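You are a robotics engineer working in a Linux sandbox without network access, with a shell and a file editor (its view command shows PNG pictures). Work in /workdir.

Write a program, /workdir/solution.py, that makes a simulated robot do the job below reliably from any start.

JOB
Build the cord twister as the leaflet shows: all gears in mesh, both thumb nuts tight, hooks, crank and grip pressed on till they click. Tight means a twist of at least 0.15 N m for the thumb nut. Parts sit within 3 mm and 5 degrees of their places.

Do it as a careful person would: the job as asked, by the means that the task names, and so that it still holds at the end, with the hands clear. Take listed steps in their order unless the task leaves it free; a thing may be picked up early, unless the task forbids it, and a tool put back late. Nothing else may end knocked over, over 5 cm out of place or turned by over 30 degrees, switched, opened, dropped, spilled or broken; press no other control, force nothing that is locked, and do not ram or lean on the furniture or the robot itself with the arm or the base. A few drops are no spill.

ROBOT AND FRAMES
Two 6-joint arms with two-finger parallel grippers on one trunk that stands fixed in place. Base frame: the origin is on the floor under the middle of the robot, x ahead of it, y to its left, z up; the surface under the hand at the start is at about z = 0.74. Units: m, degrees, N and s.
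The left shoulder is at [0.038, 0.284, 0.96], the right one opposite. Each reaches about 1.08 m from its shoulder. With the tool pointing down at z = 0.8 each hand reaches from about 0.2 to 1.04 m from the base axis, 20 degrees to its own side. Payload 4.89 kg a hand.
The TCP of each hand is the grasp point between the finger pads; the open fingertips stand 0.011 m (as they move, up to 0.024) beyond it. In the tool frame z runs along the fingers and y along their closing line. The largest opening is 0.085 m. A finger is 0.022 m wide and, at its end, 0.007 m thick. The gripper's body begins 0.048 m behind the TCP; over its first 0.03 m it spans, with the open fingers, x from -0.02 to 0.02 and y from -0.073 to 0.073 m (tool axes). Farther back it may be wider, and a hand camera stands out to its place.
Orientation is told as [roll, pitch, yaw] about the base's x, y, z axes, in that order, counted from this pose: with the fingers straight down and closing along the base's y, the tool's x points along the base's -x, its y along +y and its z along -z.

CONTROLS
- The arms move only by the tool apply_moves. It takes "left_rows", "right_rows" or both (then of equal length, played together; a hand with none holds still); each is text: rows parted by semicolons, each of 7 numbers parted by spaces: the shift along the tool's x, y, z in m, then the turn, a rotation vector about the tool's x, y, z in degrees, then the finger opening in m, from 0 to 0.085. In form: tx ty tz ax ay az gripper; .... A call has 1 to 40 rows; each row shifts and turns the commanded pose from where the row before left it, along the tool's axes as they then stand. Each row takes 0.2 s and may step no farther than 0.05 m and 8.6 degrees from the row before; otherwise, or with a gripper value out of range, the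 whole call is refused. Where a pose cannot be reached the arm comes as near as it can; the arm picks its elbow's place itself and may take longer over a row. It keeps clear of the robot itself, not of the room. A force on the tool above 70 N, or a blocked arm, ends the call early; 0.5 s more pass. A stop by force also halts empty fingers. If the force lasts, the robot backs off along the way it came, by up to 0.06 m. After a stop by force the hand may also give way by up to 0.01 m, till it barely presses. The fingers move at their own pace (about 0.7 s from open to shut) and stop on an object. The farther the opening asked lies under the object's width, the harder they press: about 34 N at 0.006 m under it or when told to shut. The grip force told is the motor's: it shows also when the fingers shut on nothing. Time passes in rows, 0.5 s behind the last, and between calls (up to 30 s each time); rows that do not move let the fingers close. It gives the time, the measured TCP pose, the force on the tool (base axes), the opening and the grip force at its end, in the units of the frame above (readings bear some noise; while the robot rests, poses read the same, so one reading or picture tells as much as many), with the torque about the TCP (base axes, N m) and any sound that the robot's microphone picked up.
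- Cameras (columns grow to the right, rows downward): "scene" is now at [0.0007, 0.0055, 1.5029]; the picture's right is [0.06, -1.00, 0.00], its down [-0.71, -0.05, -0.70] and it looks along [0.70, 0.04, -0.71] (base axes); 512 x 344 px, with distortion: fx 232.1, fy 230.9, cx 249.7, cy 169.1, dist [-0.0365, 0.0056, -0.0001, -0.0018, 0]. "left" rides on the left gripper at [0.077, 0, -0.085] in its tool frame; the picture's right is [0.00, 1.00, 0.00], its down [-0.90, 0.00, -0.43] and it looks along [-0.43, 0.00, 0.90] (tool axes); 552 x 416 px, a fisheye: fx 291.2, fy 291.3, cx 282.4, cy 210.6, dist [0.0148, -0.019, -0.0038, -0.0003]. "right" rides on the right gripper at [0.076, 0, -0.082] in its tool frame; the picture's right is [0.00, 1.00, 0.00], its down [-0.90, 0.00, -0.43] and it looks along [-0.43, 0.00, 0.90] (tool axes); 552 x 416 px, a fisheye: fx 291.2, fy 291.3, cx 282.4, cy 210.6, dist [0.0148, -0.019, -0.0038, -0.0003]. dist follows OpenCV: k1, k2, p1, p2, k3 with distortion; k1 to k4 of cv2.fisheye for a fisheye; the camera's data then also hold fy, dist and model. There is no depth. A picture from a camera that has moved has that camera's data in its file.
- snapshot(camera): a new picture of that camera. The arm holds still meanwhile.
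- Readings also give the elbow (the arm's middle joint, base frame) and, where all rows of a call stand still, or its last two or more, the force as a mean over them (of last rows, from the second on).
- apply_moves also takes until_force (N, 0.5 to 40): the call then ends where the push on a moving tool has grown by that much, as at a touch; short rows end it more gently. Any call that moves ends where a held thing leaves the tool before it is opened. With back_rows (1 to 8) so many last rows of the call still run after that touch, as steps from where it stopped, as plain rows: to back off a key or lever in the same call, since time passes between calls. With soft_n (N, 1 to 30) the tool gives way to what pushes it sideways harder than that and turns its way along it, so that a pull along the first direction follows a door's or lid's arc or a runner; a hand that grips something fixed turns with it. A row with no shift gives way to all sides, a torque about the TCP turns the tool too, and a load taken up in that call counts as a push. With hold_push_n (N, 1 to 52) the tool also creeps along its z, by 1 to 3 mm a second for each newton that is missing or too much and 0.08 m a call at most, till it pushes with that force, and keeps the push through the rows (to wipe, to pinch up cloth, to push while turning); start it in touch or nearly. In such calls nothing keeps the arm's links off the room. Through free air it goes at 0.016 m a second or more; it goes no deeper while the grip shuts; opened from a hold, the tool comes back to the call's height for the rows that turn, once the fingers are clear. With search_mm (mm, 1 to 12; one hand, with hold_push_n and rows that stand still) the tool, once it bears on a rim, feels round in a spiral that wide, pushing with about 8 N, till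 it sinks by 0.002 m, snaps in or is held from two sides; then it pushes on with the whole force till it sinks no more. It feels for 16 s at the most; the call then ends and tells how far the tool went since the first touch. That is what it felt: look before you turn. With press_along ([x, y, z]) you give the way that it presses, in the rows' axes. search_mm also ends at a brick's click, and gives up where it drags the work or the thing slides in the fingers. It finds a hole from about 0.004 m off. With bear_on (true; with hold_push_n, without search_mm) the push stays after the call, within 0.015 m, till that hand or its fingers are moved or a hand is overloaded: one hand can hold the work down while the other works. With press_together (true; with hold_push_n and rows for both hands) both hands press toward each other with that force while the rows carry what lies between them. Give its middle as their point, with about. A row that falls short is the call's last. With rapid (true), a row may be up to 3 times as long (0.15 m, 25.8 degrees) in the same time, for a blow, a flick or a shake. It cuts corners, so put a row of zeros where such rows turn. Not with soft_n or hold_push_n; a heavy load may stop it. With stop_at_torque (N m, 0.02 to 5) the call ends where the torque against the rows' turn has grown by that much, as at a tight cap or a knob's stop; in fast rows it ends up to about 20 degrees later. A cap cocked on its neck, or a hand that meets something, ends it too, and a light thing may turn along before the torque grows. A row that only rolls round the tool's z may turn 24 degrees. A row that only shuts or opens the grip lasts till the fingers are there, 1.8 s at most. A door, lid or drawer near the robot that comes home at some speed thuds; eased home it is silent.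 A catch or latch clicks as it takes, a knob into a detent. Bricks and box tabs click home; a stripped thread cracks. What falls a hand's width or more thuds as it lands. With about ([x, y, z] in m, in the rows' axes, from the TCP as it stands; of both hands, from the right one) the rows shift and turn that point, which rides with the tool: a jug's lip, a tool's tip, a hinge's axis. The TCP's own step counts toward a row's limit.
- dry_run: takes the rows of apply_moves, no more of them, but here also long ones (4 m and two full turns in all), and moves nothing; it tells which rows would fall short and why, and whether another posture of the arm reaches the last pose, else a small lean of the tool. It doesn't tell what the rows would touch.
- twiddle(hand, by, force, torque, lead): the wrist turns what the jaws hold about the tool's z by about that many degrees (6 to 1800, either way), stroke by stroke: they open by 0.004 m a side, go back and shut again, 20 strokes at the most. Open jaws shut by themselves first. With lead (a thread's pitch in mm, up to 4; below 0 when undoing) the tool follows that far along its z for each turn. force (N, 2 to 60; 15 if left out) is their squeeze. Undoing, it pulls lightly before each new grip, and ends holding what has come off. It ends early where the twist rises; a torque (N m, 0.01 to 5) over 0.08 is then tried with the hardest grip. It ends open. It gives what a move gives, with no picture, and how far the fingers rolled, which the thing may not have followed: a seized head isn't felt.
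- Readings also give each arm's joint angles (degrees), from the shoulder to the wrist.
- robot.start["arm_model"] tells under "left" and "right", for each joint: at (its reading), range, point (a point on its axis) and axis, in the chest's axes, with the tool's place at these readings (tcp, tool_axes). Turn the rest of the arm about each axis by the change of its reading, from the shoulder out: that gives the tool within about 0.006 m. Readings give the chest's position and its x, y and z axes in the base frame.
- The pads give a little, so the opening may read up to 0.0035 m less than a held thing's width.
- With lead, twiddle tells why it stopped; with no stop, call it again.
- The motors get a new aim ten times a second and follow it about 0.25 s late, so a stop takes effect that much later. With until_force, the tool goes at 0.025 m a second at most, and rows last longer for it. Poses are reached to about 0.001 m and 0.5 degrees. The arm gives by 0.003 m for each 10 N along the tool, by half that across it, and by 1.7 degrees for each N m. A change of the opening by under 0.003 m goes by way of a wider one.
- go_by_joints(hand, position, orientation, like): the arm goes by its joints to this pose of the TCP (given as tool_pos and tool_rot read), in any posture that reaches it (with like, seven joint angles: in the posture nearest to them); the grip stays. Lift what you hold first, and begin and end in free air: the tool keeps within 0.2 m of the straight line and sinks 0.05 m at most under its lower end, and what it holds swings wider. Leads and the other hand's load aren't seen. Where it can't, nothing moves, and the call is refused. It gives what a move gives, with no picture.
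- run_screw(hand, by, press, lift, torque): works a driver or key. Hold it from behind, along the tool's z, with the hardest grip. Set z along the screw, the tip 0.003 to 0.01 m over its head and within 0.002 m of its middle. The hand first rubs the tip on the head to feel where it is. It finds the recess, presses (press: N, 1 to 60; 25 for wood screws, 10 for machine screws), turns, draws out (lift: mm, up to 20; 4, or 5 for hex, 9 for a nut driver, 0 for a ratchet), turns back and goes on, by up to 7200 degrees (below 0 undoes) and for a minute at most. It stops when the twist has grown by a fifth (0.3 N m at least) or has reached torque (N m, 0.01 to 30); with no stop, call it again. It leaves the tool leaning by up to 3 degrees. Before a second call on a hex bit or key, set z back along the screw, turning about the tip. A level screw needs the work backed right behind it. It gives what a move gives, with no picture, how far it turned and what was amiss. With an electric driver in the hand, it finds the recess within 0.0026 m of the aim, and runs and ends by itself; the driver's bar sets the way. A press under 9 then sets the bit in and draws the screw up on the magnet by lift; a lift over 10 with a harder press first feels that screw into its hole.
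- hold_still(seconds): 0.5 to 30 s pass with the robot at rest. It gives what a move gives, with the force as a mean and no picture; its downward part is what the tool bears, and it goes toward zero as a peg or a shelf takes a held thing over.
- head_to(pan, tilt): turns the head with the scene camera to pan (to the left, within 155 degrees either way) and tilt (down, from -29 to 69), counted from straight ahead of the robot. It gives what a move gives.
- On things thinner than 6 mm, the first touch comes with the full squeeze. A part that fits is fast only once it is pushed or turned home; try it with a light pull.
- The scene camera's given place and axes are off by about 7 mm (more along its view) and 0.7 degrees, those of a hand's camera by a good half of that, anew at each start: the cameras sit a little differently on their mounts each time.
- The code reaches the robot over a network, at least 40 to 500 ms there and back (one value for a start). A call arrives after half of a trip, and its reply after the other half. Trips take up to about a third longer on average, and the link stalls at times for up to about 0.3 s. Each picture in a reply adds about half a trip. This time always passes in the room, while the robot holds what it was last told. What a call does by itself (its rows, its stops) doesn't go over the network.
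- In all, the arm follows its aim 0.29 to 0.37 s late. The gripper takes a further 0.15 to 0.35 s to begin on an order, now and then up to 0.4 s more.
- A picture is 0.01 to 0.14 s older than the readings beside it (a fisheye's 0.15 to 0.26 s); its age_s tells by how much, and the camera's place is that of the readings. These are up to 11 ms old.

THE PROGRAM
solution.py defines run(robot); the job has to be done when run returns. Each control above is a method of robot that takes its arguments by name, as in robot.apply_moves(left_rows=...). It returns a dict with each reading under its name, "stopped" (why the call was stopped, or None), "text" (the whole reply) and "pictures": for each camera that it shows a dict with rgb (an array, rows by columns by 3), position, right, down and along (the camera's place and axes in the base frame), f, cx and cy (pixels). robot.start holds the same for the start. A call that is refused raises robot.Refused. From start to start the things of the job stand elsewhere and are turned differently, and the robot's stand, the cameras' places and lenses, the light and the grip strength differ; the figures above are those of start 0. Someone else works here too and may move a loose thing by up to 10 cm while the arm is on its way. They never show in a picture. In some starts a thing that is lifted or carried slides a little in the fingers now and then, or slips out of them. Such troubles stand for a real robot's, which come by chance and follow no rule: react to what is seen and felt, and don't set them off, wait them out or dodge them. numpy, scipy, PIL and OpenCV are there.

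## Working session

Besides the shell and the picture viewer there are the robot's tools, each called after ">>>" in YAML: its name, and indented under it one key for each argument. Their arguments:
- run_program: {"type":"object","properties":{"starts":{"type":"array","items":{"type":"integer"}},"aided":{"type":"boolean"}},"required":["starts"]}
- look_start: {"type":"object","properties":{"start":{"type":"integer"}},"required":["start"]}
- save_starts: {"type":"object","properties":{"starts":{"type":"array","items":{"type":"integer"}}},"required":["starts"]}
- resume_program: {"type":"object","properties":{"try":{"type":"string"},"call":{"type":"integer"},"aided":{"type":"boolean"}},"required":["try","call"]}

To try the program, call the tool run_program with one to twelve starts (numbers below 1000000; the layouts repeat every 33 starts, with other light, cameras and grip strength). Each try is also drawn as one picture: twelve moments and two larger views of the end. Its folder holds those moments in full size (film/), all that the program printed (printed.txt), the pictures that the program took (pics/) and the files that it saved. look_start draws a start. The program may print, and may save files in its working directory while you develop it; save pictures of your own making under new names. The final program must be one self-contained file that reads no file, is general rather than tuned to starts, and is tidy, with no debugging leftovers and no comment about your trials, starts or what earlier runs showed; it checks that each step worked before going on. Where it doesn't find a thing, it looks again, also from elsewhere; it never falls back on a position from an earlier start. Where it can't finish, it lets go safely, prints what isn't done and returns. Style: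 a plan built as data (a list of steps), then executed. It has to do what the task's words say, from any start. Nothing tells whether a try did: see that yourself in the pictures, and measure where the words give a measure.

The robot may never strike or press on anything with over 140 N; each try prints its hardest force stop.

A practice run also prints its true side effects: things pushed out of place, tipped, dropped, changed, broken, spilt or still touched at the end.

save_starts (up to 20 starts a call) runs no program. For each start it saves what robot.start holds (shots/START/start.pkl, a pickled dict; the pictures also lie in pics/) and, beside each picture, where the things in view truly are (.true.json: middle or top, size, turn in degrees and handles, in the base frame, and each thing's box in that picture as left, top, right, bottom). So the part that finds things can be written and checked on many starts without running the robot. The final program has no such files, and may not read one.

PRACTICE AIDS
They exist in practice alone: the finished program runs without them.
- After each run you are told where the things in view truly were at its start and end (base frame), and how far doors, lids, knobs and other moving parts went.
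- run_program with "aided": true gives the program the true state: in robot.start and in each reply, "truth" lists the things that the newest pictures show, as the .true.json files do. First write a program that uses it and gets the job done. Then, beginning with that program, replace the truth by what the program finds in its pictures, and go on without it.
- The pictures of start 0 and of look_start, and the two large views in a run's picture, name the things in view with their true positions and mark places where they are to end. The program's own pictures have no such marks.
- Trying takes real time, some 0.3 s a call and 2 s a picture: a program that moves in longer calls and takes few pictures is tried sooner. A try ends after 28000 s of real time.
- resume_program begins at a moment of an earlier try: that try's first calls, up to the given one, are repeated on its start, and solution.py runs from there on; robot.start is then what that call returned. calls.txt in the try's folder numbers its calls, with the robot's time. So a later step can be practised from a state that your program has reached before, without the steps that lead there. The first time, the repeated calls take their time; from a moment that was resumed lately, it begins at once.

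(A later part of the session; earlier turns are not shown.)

```bash
cd /workdir; ls; ls parts tmp runs; wc -l parts/*; cat parts/00_head.py parts/10_geometry.py parts/15_parts.py
```

```text
parts
pics
runs
shots
solution.py
src
start0
tmp
parts:
00_head.py
10_geometry.py
15_parts.py
20_camera.py
30_fit.py
35_survey.py
40_arm.py

runs:
002_start1
003_start0
004_start0
005_start0
006_start0
007_start0
007_start1
007_start3
008_start0
008_start12
008_start2
008_start4
008_start6
008_start9
009_start0
010_start0
011_start0
012_start0

tmp:
a1.py
a10.py
a2.py
a3.py
a4.py
a5.py
a6.py
a7.py
a8.py
a9.py
b1.py
cal1.py
cal8.pkl
dev.py
dims.py
e0.py
e1.py
e2.py
e3.py
e4.py
lay.py
leaflet.png
lib.py
m.png
m2.png
mont.py
show.py
x1.py
x2.py
x3.py
x4.py
x5.py
x_right0.npy
   11 parts/00_head.py
   77 parts/10_geometry.py
  143 parts/15_parts.py
  136 parts/20_camera.py
  117 parts/30_fit.py
  138 parts/35_survey.py
  124 parts/40_arm.py
  746 total
"""Builds the cord twister: finds the parts with the hand cameras, then works through the leaflet's steps."""

import math
from dataclasses import dataclass, field

import cv2
import numpy as np
from scipy.optimize import least_squares
from scipy.spatial.transform import Rotation


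# ------------------------------------------------------------------ geometry

MM = 0.001
UP = np.array([0.0, 0.0, 1.0])
TOOL_DOWN = np.diag([-1.0, 1.0, -1.0])


def turn(vector):
    """Rotation matrix of a rotation vector given in degrees."""
    return cv2.Rodrigues(np.radians(np.asarray(vector, float)))[0]


def turn_vector(matrix):
    return Rotation.from_matrix(matrix).as_rotvec(degrees=True)


def wrap(angle, period=360.0):
    return (angle + period / 2) % period - period / 2


def bearing(vector):
    return math.degrees(math.atan2(vector[1], vector[0]))


def gap(a, b):
    """Distance between two points, seen from above."""
    return math.hypot(a[0] - b[0], a[1] - b[1])


class Pose:
    """A place p and a rotation R."""

    def __init__(self, p=(0, 0, 0), R=None):
        self.p = np.array(p, float)
        self.R = np.eye(3) if R is None else R

    @staticmethod
    def flat(x, y, z, yaw=0.0):
        return Pose((x, y, z), turn((0, 0, yaw)))

    def __matmul__(self, other):
        return Pose(self(other.p), self.R @ other.R)

    def __call__(self, points):
        return np.asarray(points, float) @ self.R.T + self.p

    def inverse(self):
        return Pose(-self.R.T @ self.p, self.R.T)

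    def shifted(self, shift):
        return Pose(self.p + shift, self.R)

    def raised(self, height):
        return self.shifted(UP * height)

    def nudged(self, step):
        """Shifted by step[:3] (mm) and turned in place by step[3:] (degrees), in the outer axes."""
        return Pose(self.p + step[:3] * MM, turn(step[3:]) @ self.R)

    @property
    def yaw(self):
        return bearing(self.R[:, 0])

    @property
    def tilt(self):
        return math.degrees(math.acos(np.clip(self.R[2, 2], -1, 1)))


def tool_axes(yaw, lean=0.0):
    """Tool pointing down, turned by yaw, with its fingers swung away from the camera by lean."""
    return turn((0, 0, yaw)) @ turn((0, -lean, 0)) @ TOOL_DOWN


def tool_yaw(R):
    return bearing(np.cross(R[:, 1], UP))


# ------------------------------------------------------------------ the kit (sizes in mm)

def drum(*profile, at=(0, 0)):
    """Convex turned solid from (radius, height) pairs."""
    angle = np.linspace(0, 2 * np.pi, 40, endpoint=False)
    return np.vstack([np.c_[at[0] + r * np.cos(angle), at[1] + r * np.sin(angle), np.full(40, z)]
                      for r, z in profile]) * MM


def block(xs, ys, zs):
    return np.array([(x, y, z) for x in xs for y in ys for z in zs], float) * MM


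def gear(teeth, spigot):
    pitch = 1.5 * teeth
    tooth = np.vstack([block([pitch + r], (-w, w), (0, 7.5)) for r, w in ((-4.7, 1.8), (-0.4, 2.0), (2.6, 0.7))])
    solids = [drum((pitch - 3.7, 0), (pitch - 3.7, 7.5)), drum((7.9, 7.5), (7.9, 21.5), (6.7, 22.7))]
    solids += [tooth @ turn((0, 0, 360 * k / teeth)).T for k in range(teeth)]
    return solids + [drum((3.2, 22.7), (3.2, 29.2), (2.4, 30))] * spigot


def straight_edge(start, end, z):
    """Samples (point, normal) of a level edge that has its material on the left."""
    start, end = np.array(start, float), np.array(end, float)
    length = np.linalg.norm(end - start)
    along = (end - start) / length
    return [((*(start + along * s), z), (along[1], -along[0], 0)) for s in np.arange(1.5, length - 1, 2.0)]


def round_edge(centre, radius, z, side, span=(0, 360)):
    """Samples of a level arc with the material inside (side 1) or outside (side -1)."""
    count = int(radius * math.radians(span[1] - span[0]) / 1.3) + 2
    return [((centre[0] + radius * math.cos(a), centre[1] + radius * math.sin(a), z),
             (side * math.cos(a), side * math.sin(a), 0)) for a in np.radians(np.linspace(*span, count, endpoint=False))]


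def edge_table(samples):
    points, normals = (np.array(column, float) for column in zip(*samples))
    return points * MM, normals


def rectangle_edges(a, b, z, way):
    corners = [(a, b), (-a, b), (-a, -b), (a, -b)][::way]
    return [s for k in range(4) for s in straight_edge(corners[k - 1], corners[k], z)]


TABLE = 0.74
REST_HEIGHT = 16 * MM
BASE_HALF = (140 * MM, 70 * MM)
SHEET_HEIGHT = 21.8 * MM
CROSS = 25.0
IDLER_PIN = (CROSS, 0)
HOOK_PINS = [(CROSS - 36, 0), (CROSS + 36, 0), (CROSS, 36), (CROSS, -36)]
LARGE_PIN = (CROSS - 81, 0)
PINS = [IDLER_PIN, *HOOK_PINS, LARGE_PIN]
STUDS = [(-107, 0), (107, 0)]
CRANK_ARM = 25.0


def plate_edges(bar=15.0, arm=15.0):
    samples = []
    for s in (1, -1):
        for a, b in (((113, bar), (CROSS + arm + 3, bar)), ((CROSS + arm, bar + 3), (CROSS + arm, 40)),
                     ((CROSS - arm, 40), (CROSS - arm, bar + 3)), ((CROSS - arm - 3, bar), (-113, bar))):
            samples += straight_edge(*[(x, s * y) for x, y in (a, b)][::s], 8)
        samples += straight_edge((s * 121, -s * 7), (s * 121, s * 7), 8)
    for holes, radius in ((PINS, 8.55), (STUDS, 3.45)):
        samples += [s for hole in holes for s in round_edge(hole, radius, 8, -1)]
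    return edge_table(samples)


@dataclass
class Grasp:
    """Where the fingers close: the spot on the part, its width there, and the tool's yaws on it (None for any)."""
    width: float
    spot: tuple = (0, 0)
    yaws: tuple = None


@dataclass(eq=False)
class Kind:
    """What a part looks like and how it is held. Its origin is the middle of its underside."""
    name: str
    tint: str
    radius: float
    height: float
    solids: list = None
    edges: tuple = None
    period: float = 0.0
    tip_height: float = 0.0
    grasps: list = None
    on_table: "Kind" = None

    def shell(self):
        """Points all over the part, for keeping clear of it."""
        return np.vstack(self.solids) if self.solids else self.edges[0]


def gear_kind(name, tint, teeth, spigot):
    return Kind(name, tint, (1.5 * teeth + 2.6) * MM, (30 if spigot else 22.7) * MM, gear(teeth, spigot),
                period=360 / teeth, tip_height=10.5 * MM, grasps=[Grasp(16 * MM)])


IDLER = gear_kind("idler gear", "red", 12, False)
HOOK_GEAR = gear_kind("hook gear", "yellow", 12, True)
LARGE_GEAR = gear_kind("large gear", "blue", 18, True)
SPACER = Kind("spacer", "dark", 8 * MM, 9.5 * MM, [drum((7.9, 0), (7.9, 9.5))],
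              tip_height=2 * MM, grasps=[Grasp(16 * MM)])
NUT = Kind("thumb nut", "dark", 13 * MM, 14 * MM, [drum((12.8, 5), (12.8, 13.5)), drum((7.5, 0), (7.5, 5))],
           tip_height=3 * MM, grasps=[Grasp(26 * MM)])
HOOK = Kind("cord hook", "neutral", 10.5 * MM, 37 * MM, [drum((10.5, 0), (10.5, 13.5))],
            tip_height=3 * MM, grasps=[Grasp(21 * MM)],
            on_table=Kind("top of a cord hook", "white", 10.5 * MM, 14 * MM, [drum((10.5, 13.5))]))
CRANK = Kind("crank", "green", 32 * MM, 20 * MM,
             [drum((10.2, 0), (10.2, 12)), np.vstack([drum((6.5, 0), (6.5, 12), at=(x, 0)) for x in (0, CRANK_ARM)])],
             period=360, tip_height=2.5 * MM,
             grasps=[Grasp(21 * MM, yaws=(0, 180)), Grasp(42 * MM, (10.6, 0), (90, -90))])
GRIP = Kind("crank grip", "red", 8 * MM, 27.2 * MM, [drum((6.3, 0), (8, 8), (8, 21.4), (5.2, 27.2))],
            tip_height=7 * MM, grasps=[Grasp(16 * MM)])
PLATE = Kind("cross plate", "pale", 122 * MM, 8 * MM, edges=plate_edges(), period=360, tip_height=1.5 * MM,
             grasps=[Grasp(30 * MM, (-7, 0), (0, 180))] + [Grasp(30 * MM, (CROSS, v), (90, -90)) for v in (34, -34)])
BASE = Kind("base", "wood", 157 * MM, 32 * MM, period=360,
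            edges=edge_table(rectangle_edges(130, 62, 0, -1) + rectangle_edges(139.6, 69.7, -1.2, 1)))
SMALL_KINDS = [IDLER, HOOK_GEAR, LARGE_GEAR, SPACER, NUT, HOOK, CRANK, GRIP]


def finger_length(width):
    """How far the fingertips stand beyond the TCP at an opening."""
    return float(np.interp(width, (0, 0.015, 0.026, 0.04, 0.06, 0.085), (0.024, 0.0243, 0.0238, 0.0224, 0.0187, 0.011)))


def gripper_solids(width):
    """The fingers and the gripper's body in the tool's axes."""
    w, tip = width / 2 / MM, finger_length(width) / MM
    solids = [block((-38, 38), (-45, 45), (-60, -75)), block((-20, 20), (-73, 73), (-48, -75))]
    for s in (1, -1):
        knuckle = block((-15, 15), (s * w, s * (w + 25)), (tip - 36, tip - 52))
        solids += [block((-11, 11), (s * w, s * (w + 7.5)), (tip, tip - 38)),
                   np.vstack([block((-8, 8), (s * (w + 6), s * (w + 10)), [tip - 8]), knuckle]),
                   np.vstack([knuckle, block((-20, 20), (s * 8, s * 70), [-60])])]
    return solids
```

```bash
cd /workdir; cat parts/20_camera.py parts/30_fit.py
```

```text
# ------------------------------------------------------------------ pictures

TINTS = {
    "yellow": lambda r, g, b, total: 2.5 * (np.minimum(r, g) - b) / total,
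    "red": lambda r, g, b, total: 2.0 * (r - np.maximum(g, b)) / total,
    "blue": lambda r, g, b, total: 2.5 * (b - r) / total,
    "green": lambda r, g, b, total: 3.0 * (g - np.maximum(r, b)) / total,
    "wood": lambda r, g, b, total: 4.5 * (r - b) / total,
    "neutral": lambda r, g, b, total: 4.5 * (b - r) / total,
    "dark": lambda r, g, b, total: -np.log(np.maximum(np.maximum(r, g), b) + 0.08),
    "white": lambda r, g, b, total: 1.6 * np.log(0.5 * (g + b) + 0.08),
    "pale": lambda r, g, b, total: 1.6 * np.log(0.5 * (r + g) + 0.08) + 2.0 * (r - b) / total,
}


def tint_of(rgb, name):
    """How much each pixel looks like the named material."""
    r, g, b = cv2.split(cv2.GaussianBlur(np.maximum(rgb, 0), (0, 0), 0.6))
    return TINTS[name](r, g, b, r + g + b + 0.25)


class View:
    """A picture of a hand camera, with the table's grey as 1. `mount` is the camera's pose on the tool."""

    def __init__(self, picture, grey, tool, mount, width):
        self.rgb = (picture["rgb"] / grey).astype(np.float32)
        self.tints = {}
        self.focus = np.array([picture["f"], picture["fy"]])
        self.centre = np.array([picture["cx"], picture["cy"]])
        self.dist = np.array(picture["dist"], float)
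        self.tool, self.width = tool, width
        self.remount(mount)

    def remount(self, mount):
        self.mount, self.eye, self.open = mount, self.tool @ mount, None

    def shows(self, pixels, behind=()):
        """Which pixels lie in the picture, clear of the gripper and of the solids named."""
        if self.open is None:
            rows, columns = np.indices(self.rgb.shape[:2])
            inside = np.hypot(columns - self.centre[0], rows - self.centre[1]) < 1.0 * self.focus[0]
            self.open = np.pad(inside[4:-4, 4:-4], 4).astype(np.uint8)
            self.blank(self.open, [self.tool(solid) for solid in gripper_solids(self.width)])
        mask = self.blank(self.open.copy(), behind) if len(behind) else self.open
        k = np.clip(np.round(pixels), 0, np.array(mask.shape[::-1]) - 1).astype(int)
        return mask[k[..., 1], k[..., 0]] > 0

    def blank(self, mask, solids):
        for solid in solids:
            between = (solid[:, None] + solid[None]).reshape(-1, 3) / 2 if len(solid) <= 16 else solid
            hull = cv2.convexHull(np.round(self.project(between)).astype(np.int32))
            cv2.fillConvexPoly(mask, hull, 0)
            cv2.polylines(mask, [hull], True, 0, 4)
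        return mask

    def tint(self, name):
        if name not in self.tints:
            self.tints[name] = tint_of(self.rgb, name)
        return self.tints[name]

    def bulge(self, angle):
        k, a = self.dist, angle * angle
        return 1 + a * (k[0] + a * (k[1] + a * (k[2] + a * k[3])))

    def project(self, points):
        q = (np.asarray(points, float) - self.eye.p) @ self.eye.R
        radius = np.hypot(q[..., 0], q[..., 1]) + 1e-12
        angle = np.minimum(np.arctan2(radius, q[..., 2]), 1.45)
        return q[..., :2] * (angle * self.bulge(angle) / radius)[..., None] * self.focus + self.centre

    def rays(self, pixels):
        q = (np.asarray(pixels, float) - self.centre) / self.focus
        radius = np.hypot(q[..., 0], q[..., 1]) + 1e-12
        angle = radius
        for _ in range(6):
            angle = radius / self.bulge(angle)
        ray = np.concatenate([q * (np.sin(angle) / radius)[..., None], np.cos(angle)[..., None]], -1)
        return ray @ self.eye.R.T

    def at_height(self, pixels, z):
        ray = self.rays(pixels)
        return self.eye.p + ray * ((z - self.eye.p[2]) / np.minimum(ray[..., 2], -1e-3))[..., None]


def sample(image, pixels):
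    pixels = np.asarray(pixels, np.float32)
    return cv2.remap(image, pixels[..., 0], pixels[..., 1], cv2.INTER_CUBIC, borderMode=cv2.BORDER_REPLICATE)


def silhouette(view, solids, pose):
    """Points (in the thing's own axes) on the outline of a union of convex solids, and the outline's normals."""
    spots, hulls = [], []
    for solid in solids:
        pixels = view.project(pose(solid))
        order = cv2.convexHull(pixels.astype(np.float32), clockwise=False, returnPoints=False)[:, 0]
        order = np.append(order, order[0])
        hull, corners = pixels[order], solid[order]
        sides = np.diff(hull, axis=0)
        length = np.hypot(sides[:, 0], sides[:, 1]) + 1e-9
        run = np.append(0, np.cumsum(length))
        at = np.linspace(0, run[-1], int(np.clip(run[-1] / 1.3, 4, 400)), endpoint=False)
        k = np.searchsorted(run, at, side="right") - 1
        share = ((at - run[k]) / length[k])[:, None]
        spots.append((corners[k] + share * (corners[k + 1] - corners[k]), hull[k] + share * sides[k],
                      np.c_[sides[k, 1], -sides[k, 0]] / length[k, None]))
        hulls.append(hull)
    points, pixels, normals = (np.concatenate(column) for column in zip(*spots))
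    corner = np.floor(pixels.min(0)) - 5
    size = ((np.ceil(pixels.max(0)) + 5 - corner) * 3).astype(int)
    cover = np.zeros((size[1], size[0]), np.uint8)
    for hull in hulls:
        cv2.fillConvexPoly(cover, np.round((hull - corner) * 48).astype(np.int32), 1, shift=4)
    free = np.ones(len(points), bool)
    for out in (0.8, 1.6, 2.4):
        k = np.round((pixels + out * normals - corner) * 3).astype(int)
        free &= cover[k[:, 1], k[:, 0]] == 0
    return points[free], normals[free]


def find_edges(view, tint, pixels, normals, reach):
    """Along each normal, where the tint falls most steeply: the offsets (px) and the drops there."""
    steps = np.arange(-reach - 2, reach + 2.01, 0.25)
    line = pixels[:, None] + normals[:, None] * steps[None, :, None]
    level, colour = sample(view.tint(tint), line), sample(view.rgb, line)
    drop = level[:, :-8] - level[:, 8:]
    change = np.linalg.norm(colour[:, 1:-7] - colour[:, 7:-1], axis=2)
    steps, row = steps[4:-4], np.arange(len(pixels))
    k = np.clip(np.argmax(drop * np.exp(-0.5 * (steps / reach) ** 2), 1), 1, len(steps) - 2)
    strength = drop[row, k]
    for _ in range(4):
        k = np.clip(k + (change[row, k + 1] > change[row, k]) - (change[row, k - 1] > change[row, k]), 1, len(steps) - 2)
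    before, peak, after = change[row, k - 1], change[row, k], change[row, k + 1]
    bend = np.minimum(before - 2 * peak + after, -1e-6)
    return steps[k] + 0.25 * np.clip(0.5 * (before - after) / bend, -1, 1), strength


# ------------------------------------------------------------------ fitting shapes to pictures

EDGE_DROP = 0.09
ON_TABLE = np.diag([20.0, 20, 0, 0, 0, 20])


def outline(view, kind, pose, behind=()):
    """The visible edge points of a thing: in its own axes, as pixels, and their normals in the picture."""
    if kind.solids:
        points, normals = silhouette(view, kind.solids, pose)
        pixels = view.project(pose(points))
    else:
        points, outward = kind.edges
        if kind is BASE:
            side_shows = ((pose.inverse()(view.eye.p) - points) * outward).sum(1) > -5 * MM
            keep = (points[:, 2] == 0) | ~side_shows
            points, outward = points[keep], outward[keep]
        pixels = view.project(pose(points))
        along = view.project(pose(points + 0.1 * MM * np.cross(UP, outward))) - pixels
        normals = np.c_[-along[:, 1], along[:, 0]] / (np.linalg.norm(along, axis=1)[:, None] + 1e-12)
    seen = view.shows(pixels, behind)
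    return points[seen], pixels[seen], normals[seen]


def match_edges(view, kind, pose, reach, behind=()):
    """Edge points of the model, the picture's edges next to them, their normals, and which of those are real."""
    points, pixels, normals = outline(view, kind, pose, behind)
    if not len(points):
        return points, pixels, normals, np.zeros(0, bool)
    offset, drop = find_edges(view, kind.tint, pixels, normals, reach)
    return points, pixels + normals * offset[:, None], normals, drop > EDGE_DROP


def misfit(view, pose, match):
    points, pixels, normals, real = match
    return ((view.project(pose(points)) - pixels) * normals).sum(1)


def agreement(view, kind, pose, behind=()):
    """The share of the outline that lies on an edge of the right material."""
    match = match_edges(view, kind, pose, 2, behind)
    if len(match[0]) < 10:
        return 0.0
    return float(np.mean(match[3] & (np.abs(misfit(view, pose, match)) < 1.0)))


def robust_steps(residuals, x, scale):
    """Gauss-Newton steps that discount outliers. x counts in units of its expected spread."""
    for _ in range(3):
        r = residuals(x)
        slope = np.array([(residuals(x + 1e-3 * e) - r) / 1e-3 for e in np.eye(len(x))]).T
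        weight = 1 / (1 + (r / scale) ** 2)
        x = x - np.linalg.solve(slope.T @ (slope * weight[:, None]) + np.eye(len(x)), slope.T @ (weight * r) + x)
    return x


def refine(view, kind, guess, freedom, reaches=(3, 2, 2), behind=()):
    """Fits a pose to the edges. The columns of `freedom` are the ways (mm, degrees) in which it may be off."""
    x = np.zeros(freedom.shape[1])
    for reach in reaches:
        match = match_edges(view, kind, guess.nudged(freedom @ x), reach, behind)
        x = robust_steps(lambda y: misfit(view, guess.nudged(freedom @ y), match)[match[3]], x, 0.25 * reach)
    pose = guess.nudged(freedom @ x)
    return pose, agreement(view, kind, pose, behind)


def contrast(view, kind, pose, shifts, behind=()):
    """For each shift in the picture, how much more the inside of the outline has the thing's tint than the outside."""
    _, pixels, normals = outline(view, kind, pose, behind)
    if len(pixels) < 10:
        return np.full(len(shifts), -1.0)
    stride = len(pixels) // 150 + 1
    at, normals = pixels[None, ::stride] + shifts[:, None], normals[::stride] * 1.5
    tint = view.tint(kind.tint)
    return np.clip(sample(tint, at - normals) - sample(tint, at + normals), -0.4, 0.4).mean(1)


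def locate(view, kind, guess, radius, turns=None):
    """Finds an upright thing within `radius` of a guess, at the guess's height."""
    if turns is None:
        turns = np.arange(0, kind.period, 4 if kind.period < 360 else 10) if kind.period else [0]
    middle = guess.p + UP * min(kind.height / 2, 8 * MM)
    span = radius * view.focus[0] / np.linalg.norm(middle - view.eye.p)
    grid = np.linspace(-span, span, int(np.clip(span, 2, 20)) * 2 + 1)
    shifts = np.stack(np.meshgrid(grid, grid), -1).reshape(-1, 2)
    poses = [guess.nudged(np.array([0, 0, 0, 0, 0, angle])) for angle in turns]
    scores = np.array([contrast(view, kind, pose, shifts) for pose in poses])
    best, shift = np.unravel_index(np.argmax(scores), scores.shape)
    moved = view.at_height(view.project(middle) + shifts[shift], middle[2]) - middle
    return refine(view, kind, poses[best].shifted(moved), ON_TABLE, (4, 3, 2))


def calibrate(views, base):
    """Fits the camera's mount and the base's pose to pictures taken from several sides."""
    stated = views[0].mount
    spread = np.array([5.0, 5, 8, 0.6, 0.6, 0.6])
    freedom = np.diag([20.0, 20, 0.3, 0, 0, 10])
    x = np.zeros(12)

    def apply(y):
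        mount = stated.nudged(y[:6] * spread)
        for view in views:
            view.remount(mount)
        return base.nudged(freedom @ y[6:])

    def residuals(y):
        pose = apply(y)
        return np.concatenate([misfit(v, pose, m)[m[3]] for v, m in zip(views, matches)])

    for reach in (16, 12, 8, 5, 3, 2, 2):
        pose = apply(x)
        matches = [match_edges(view, BASE, pose, reach) for view in views]
        x = robust_steps(residuals, x, 0.25 * reach)
    pose = apply(x)
    return views[0].mount, Pose((*pose.p[:2], base.p[2]), pose.R), min(agreement(v, BASE, pose) for v in views)
```

```bash
cd /workdir; cat parts/35_survey.py parts/40_arm.py
```

```text
# ------------------------------------------------------------------ finding things on the table

CELL = 2 * MM
GRID = np.stack(np.meshgrid(np.arange(0.46, 1.16, CELL), np.arange(-0.82, 0.72, CELL), indexing="ij"), -1)
FOUND = 0.6


@dataclass(eq=False)
class Thing:
    kind: Kind
    pose: Pose


def on_plane(places, z):
    return np.concatenate([places, np.full((*places.shape[:-1], 1), z)], -1)


def cells(points):
    """The cells of the grid that points lie in, as an index."""
    k = np.round((np.asarray(points)[..., :2] - GRID[0, 0]) / CELL).astype(int)
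    return tuple(np.moveaxis(np.clip(k, 0, np.array(GRID.shape[:2]) - 1), -1, 0))


def table_colour(view):
    middle = GRID[(np.abs(GRID - (0.8, 0)) < (0.18, 0.5)).all(-1)][::7]
    pixels = view.project(on_plane(middle, TABLE))
    return np.median(sample(view.rgb, pixels[None, view.shows(pixels)])[0], 0)


def mosaic(views, z):
    """The pictures laid on a level plane, the nearer ones counting more."""
    points, colour, total = on_plane(GRID, z), 0.0, 1e-9
    for view in views:
        pixels = view.project(points)
        weight = view.shows(pixels) / np.linalg.norm(points - view.eye.p, axis=2) ** 6
        colour, total = colour + sample(view.rgb, pixels) * weight[..., None], total + weight
    return (colour / total[..., None]).astype(np.float32)


def rim_contrast(tint, points, normals, depth):
    """For each cell, how much the tint falls across an outline centred there."""
    half = int(np.abs(points[:, :2]).max() / CELL + depth / CELL) + 2
    kernel = np.zeros((2 * half + 1,) * 2, np.float32)
    for sign in (1, -1):
        k = np.round((points - sign * depth * normals)[:, :2] / CELL).astype(int) + half
        np.add.at(kernel, (k[:, 0], k[:, 1]), sign / len(points))
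    return cv2.filter2D(tint, -1, kernel)


def nearest_views(views, point, count=3):
    showing = [view for view in views if view.shows(view.project(point))]
    return sorted(showing, key=lambda view: np.linalg.norm(view.eye.p - point))[:count]


def footprint(points, margin):
    """The cells within a margin of the points' hull."""
    hull = cv2.convexHull(np.stack(cells(points)[::-1], -1).astype(np.int32))
    outside = cv2.fillConvexPoly(np.ones(GRID.shape[:2], np.uint8), hull, 0)
    return cv2.distanceTransform(outside, cv2.DIST_L2, 5) * CELL <= margin


def depth_in(area):
    """How far each cell lies inside an area (or, below zero, outside it)."""
    inside, outside = (cv2.distanceTransform(side.astype(np.uint8), cv2.DIST_L2, 5) for side in (area, ~area))
    return (inside - outside) * CELL


def find_large(views, kind, heights, allowed):
    """The pose of the base or the plate, at whichever of the heights fits best, and how well it fits."""
    top = kind.edges[0][:, 2].max()
    fits = []
    for z in heights:
        tint = np.clip(cv2.GaussianBlur(tint_of(mosaic(views, z + top), kind.tint), (0, 0), 1.2), 0, 0.6)
        yaws = np.arange(0, 180 if kind is BASE else 360, 3)
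        peaks = [cv2.minMaxLoc(rim_contrast(tint, *(Pose.flat(0, 0, 0, yaw)(e) for e in kind.edges), 4 * MM),
                               allowed.astype(np.uint8)) for yaw in yaws]
        best = int(np.argmax([peak[1] for peak in peaks]))
        guess = Pose.flat(*GRID[peaks[best][3][::-1]], z, yaws[best])
        fits += [refine(view, kind, guess, ON_TABLE, (6, 4, 3, 2)) for view in nearest_views(views, guess.p)]
    return max(fits, key=lambda fit: fit[1], default=(None, 0.0))


def facing_pins(views, base):
    """The base's pose, turned by half a turn if its pins stand the other way round."""
    def roughness(pose):
        ring = drum((1, 6), (3, 6), (5, 6))
        patches = np.array([pose(ring + (u * MM, v * MM, 0)) for u, v in (IDLER_PIN, *HOOK_PINS[2:])])
        return sum((sample(view.tint("white"), view.project(patches)).std(1)
                    * view.shows(view.project(patches)).all(1)).sum() for view in views)

    return max(base, base @ Pose.flat(0, 0, 0, 180), key=roughness)


def confirm(views, kind, guess):
    """Fits an upright part near a guess. Its quality is how well the nearest views agree with it."""
    near = nearest_views(views, guess.p + UP * 8 * MM)
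    if not near:
        return guess, 0.0
    looks = kind.on_table or kind
    pose, quality = locate(near[0], looks, guess, 16 * MM if kind is CRANK else 6 * MM)
    if quality < 0.4:
        return pose, quality
    others = [refine(view, looks, pose, np.diag([0.5, 0.5, 0, 0, 0, 2]), (2,))[1] for view in near[1:]]
    return pose, float(np.mean([quality] + sorted(others)[-1:]))


def find_small(views, wanted, z, allowed):
    """Upright small parts at height z, in the allowed cells. `wanted` tells how many of each kind there can be."""
    picture, fits = mosaic(views, z + 8 * MM), []
    for kind, count in wanted.items():
        radius = 9 * MM if kind is CRANK else min(kind.radius, 0.75 * kind.radius + 2.5 * MM)
        tint = cv2.GaussianBlur(tint_of(picture, (kind.on_table or kind).tint), (0, 0), 0.8)
        score = rim_contrast(tint, *edge_table(round_edge((0, 0), radius / MM, 0, 1)), 4 * MM)
        score[~allowed] = 0
        for _ in range(count + 6):
            _, peak, _, cell = cv2.minMaxLoc(score)
            if peak < 0.1:
                break
            cv2.circle(score, cell, int(2 * radius / CELL), 0.0, -1)
            fits.append((kind, *confirm(views, kind, Pose.flat(*GRID[cell[::-1]], z))))
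    things = []
    for kind, pose, quality in sorted(fits, key=lambda fit: -fit[2]):
        apart = all(gap(pose.p, thing.pose.p) > 15 * MM for thing in things)
        if quality > FOUND and apart and sum(thing.kind is kind for thing in things) < wanted[kind]:
            things.append(Thing(kind, pose))
    return things


def table_top(views):
    """The cells that belong to the table: the largest grey patch with all that it encloses."""
    picture = cv2.GaussianBlur(mosaic(views, TABLE), (0, 0), 1.5)
    level = picture.mean(2)
    grey = (level > 0.55) & (level < 1.35) & (np.ptp(picture, axis=2) < 0.1 * level)
    grey = cv2.morphologyEx(grey.astype(np.uint8), cv2.MORPH_OPEN, np.ones((7, 7), np.uint8))
    rim = max(cv2.findContours(grey, cv2.RETR_EXTERNAL, cv2.CHAIN_APPROX_SIMPLE)[0], key=cv2.contourArea)
    return cv2.fillPoly(np.zeros_like(grey), [rim], 1) > 0


# ------------------------------------------------------------------ the arms

WIDE = 0.085
FAST, SLOW = 0.045, 0.004


@dataclass
class Leg:
    """A straight piece of a path: its end, the opening, the longest row, and rows of rest behind it."""
    pose: Pose
    width: float = None
    step: float = FAST
    rest: int = 0


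class Arm:
    """One arm with its hand and camera. It keeps track of the commanded pose, the `aim`."""

    def __init__(self, robot, hand):
        self.robot, self.hand = robot, hand
        self.side = 1 if hand == "left" else -1
        self.note(robot.start)
        self.aim, self.opening = self.tool, WIDE
        camera = robot.start["pictures"][hand]
        axes = Rotation.from_matrix(np.array([camera["right"], camera["down"], camera["along"]], float).T)
        self.mount = self.tool.inverse() @ Pose(camera["position"], axes.as_matrix())
        self.grey = np.full(3, 130.0)
        model = robot.start["arm_model"][hand]
        point, axis = np.array(model["point"]), np.array(model["axis"])
        in_plane = lambda v: np.linalg.norm(v - axis[1] * (v @ axis[1]))
        self.shoulder = point[0] + robot.start["chest position"]
        self.span = in_plane(point[3] - point[1]) + in_plane(point[4] - point[3])
        self.wrist_offset = (point[6] - point[0]) @ axis[1]
        self.wrist_link = abs((point[6] - point[5]) @ axis[5])
        self.hand_length = abs((point[5] - model["tcp"]) @ axis[6])

    def note(self, reply):
        self.reply = reply
        angles = Rotation.from_euler("xyz", reply[self.hand + "_tool_rot"], degrees=True)
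        self.tool = Pose(reply[self.hand + "_tool_pos"], angles.as_matrix() @ TOOL_DOWN)
        self.width = reply[self.hand + "_width"]
        self.force = np.array(reply[self.hand + "_force"])
        return reply

    def azimuth(self, pose):
        """The direction in which the arm points when the tool has this pose."""
        wrist = pose.p - pose.R[:, 2] * self.hand_length - self.shoulder
        return bearing(wrist) - math.degrees(math.asin(np.clip(self.wrist_offset / math.hypot(*wrist[:2]), -1, 1)))

    def twist(self, pose):
        """The last joint's angle, near enough."""
        return wrap(tool_yaw(pose.R) - self.azimuth(pose))

    def spare_reach(self, pose):
        """How much farther the arm could stretch at this pose."""
        angle = math.radians(self.azimuth(pose))
        across = np.array([-math.sin(angle), math.cos(angle), 0])
        link = np.cross(pose.R[:, 2], across)
        joint = pose.p - pose.R[:, 2] * self.hand_length - link / np.linalg.norm(link) * self.wrist_link - self.shoulder
        return self.span - np.linalg.norm(joint - across * (joint @ across))

    def reaches(self, pose, spare=0.01):
        return self.spare_reach(pose) > spare and abs(self.twist(pose)) < 168

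    def drawn_in(self, pose):
        """The pose, moved toward the shoulder till it is in reach."""
        while self.spare_reach(pose) < 0.015:
            inward = (self.shoulder - pose.p) * (1, 1, 0)
            pose = pose.shifted(0.005 * inward / np.linalg.norm(inward))
        return pose

    def rows_for(self, leg, start, opening):
        """Rows along a leg, each with the pose that it ends at. The wrist turns the way that its joint allows."""
        yaws = [self.azimuth(pose) + self.twist(pose) for pose in (start, leg.pose)]
        leans = [turn((0, 0, -yaw)) @ pose.R for yaw, pose in zip(yaws, (start, leg.pose))]
        swing = turn_vector(leans[1] @ leans[0].T)
        angle = abs(yaws[1] - yaws[0]) + np.linalg.norm(swing)
        count = max(1, math.ceil(max(np.linalg.norm(leg.pose.p - start.p) / leg.step, angle / 8.4)))
        rows, last = [], start
        for share in [*(np.arange(1, count + 1) / count), *[1.0] * leg.rest]:
            pose = Pose(start.p + share * (leg.pose.p - start.p),
                        turn((0, 0, yaws[0] + share * (yaws[1] - yaws[0]))) @ turn(share * swing) @ leans[0])
            step = last.inverse() @ pose
            rows.append(("%.6f %.6f %.6f %.4f %.4f %.4f %.4f" % (*step.p, *turn_vector(step.R), opening), pose))
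            last = pose
        return rows

    def move(self, *legs, **options):
        """Runs along the legs. Returns whether the arm got to their end without a stop."""
        rows, pose = [], self.aim
        for leg in legs:
            self.opening = self.opening if leg.width is None else leg.width
            rows += self.rows_for(leg, pose, self.opening)
            pose = leg.pose
        for first in range(0, len(rows), 40):
            batch = rows[first:first + 40]
            self.note(self.robot.apply_moves(**{self.hand + "_rows": ";".join(text for text, _ in batch)}, **options))
            if self.reply["stopped"]:
                self.aim = self.nearest_on([self.aim] + [pose for _, pose in batch])
                return False
            self.aim = batch[-1][1]
            if "short" in self.reply["text"]:
                self.set_aim(self.drawn_in(self.tool))
                return False
        return True

    def nearest_on(self, path):
        """The pose on a path that is nearest to where the tool stands."""
        poses = [Pose(a.p + share * (b.p - a.p), turn(share * turn_vector(b.R @ a.R.T)) @ a.R)
                 for a, b in zip(path, path[1:]) for share in np.linspace(0, 1, 21)]
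        return min(poses, key=lambda pose: np.linalg.norm(pose.p - self.tool.p) + 0.03 * np.linalg.norm(pose.R - self.tool.R))

    def set_aim(self, pose):
        """Commands a nearby pose outright, after a call that has shifted the aim by itself."""
        angles = Rotation.from_matrix(pose.R @ TOOL_DOWN).as_euler("xyz", degrees=True)
        self.note(self.robot.go_by_joints(hand=self.hand, position=pose.p.tolist(), orientation=angles.tolist(),
                                          like=self.reply[self.hand + "_joint angles"]))
        self.aim = pose

    def look(self):
        picture = self.robot.snapshot(camera=self.hand)["pictures"][self.hand]
        return View(picture, self.grey, self.tool, self.mount, self.width)
```

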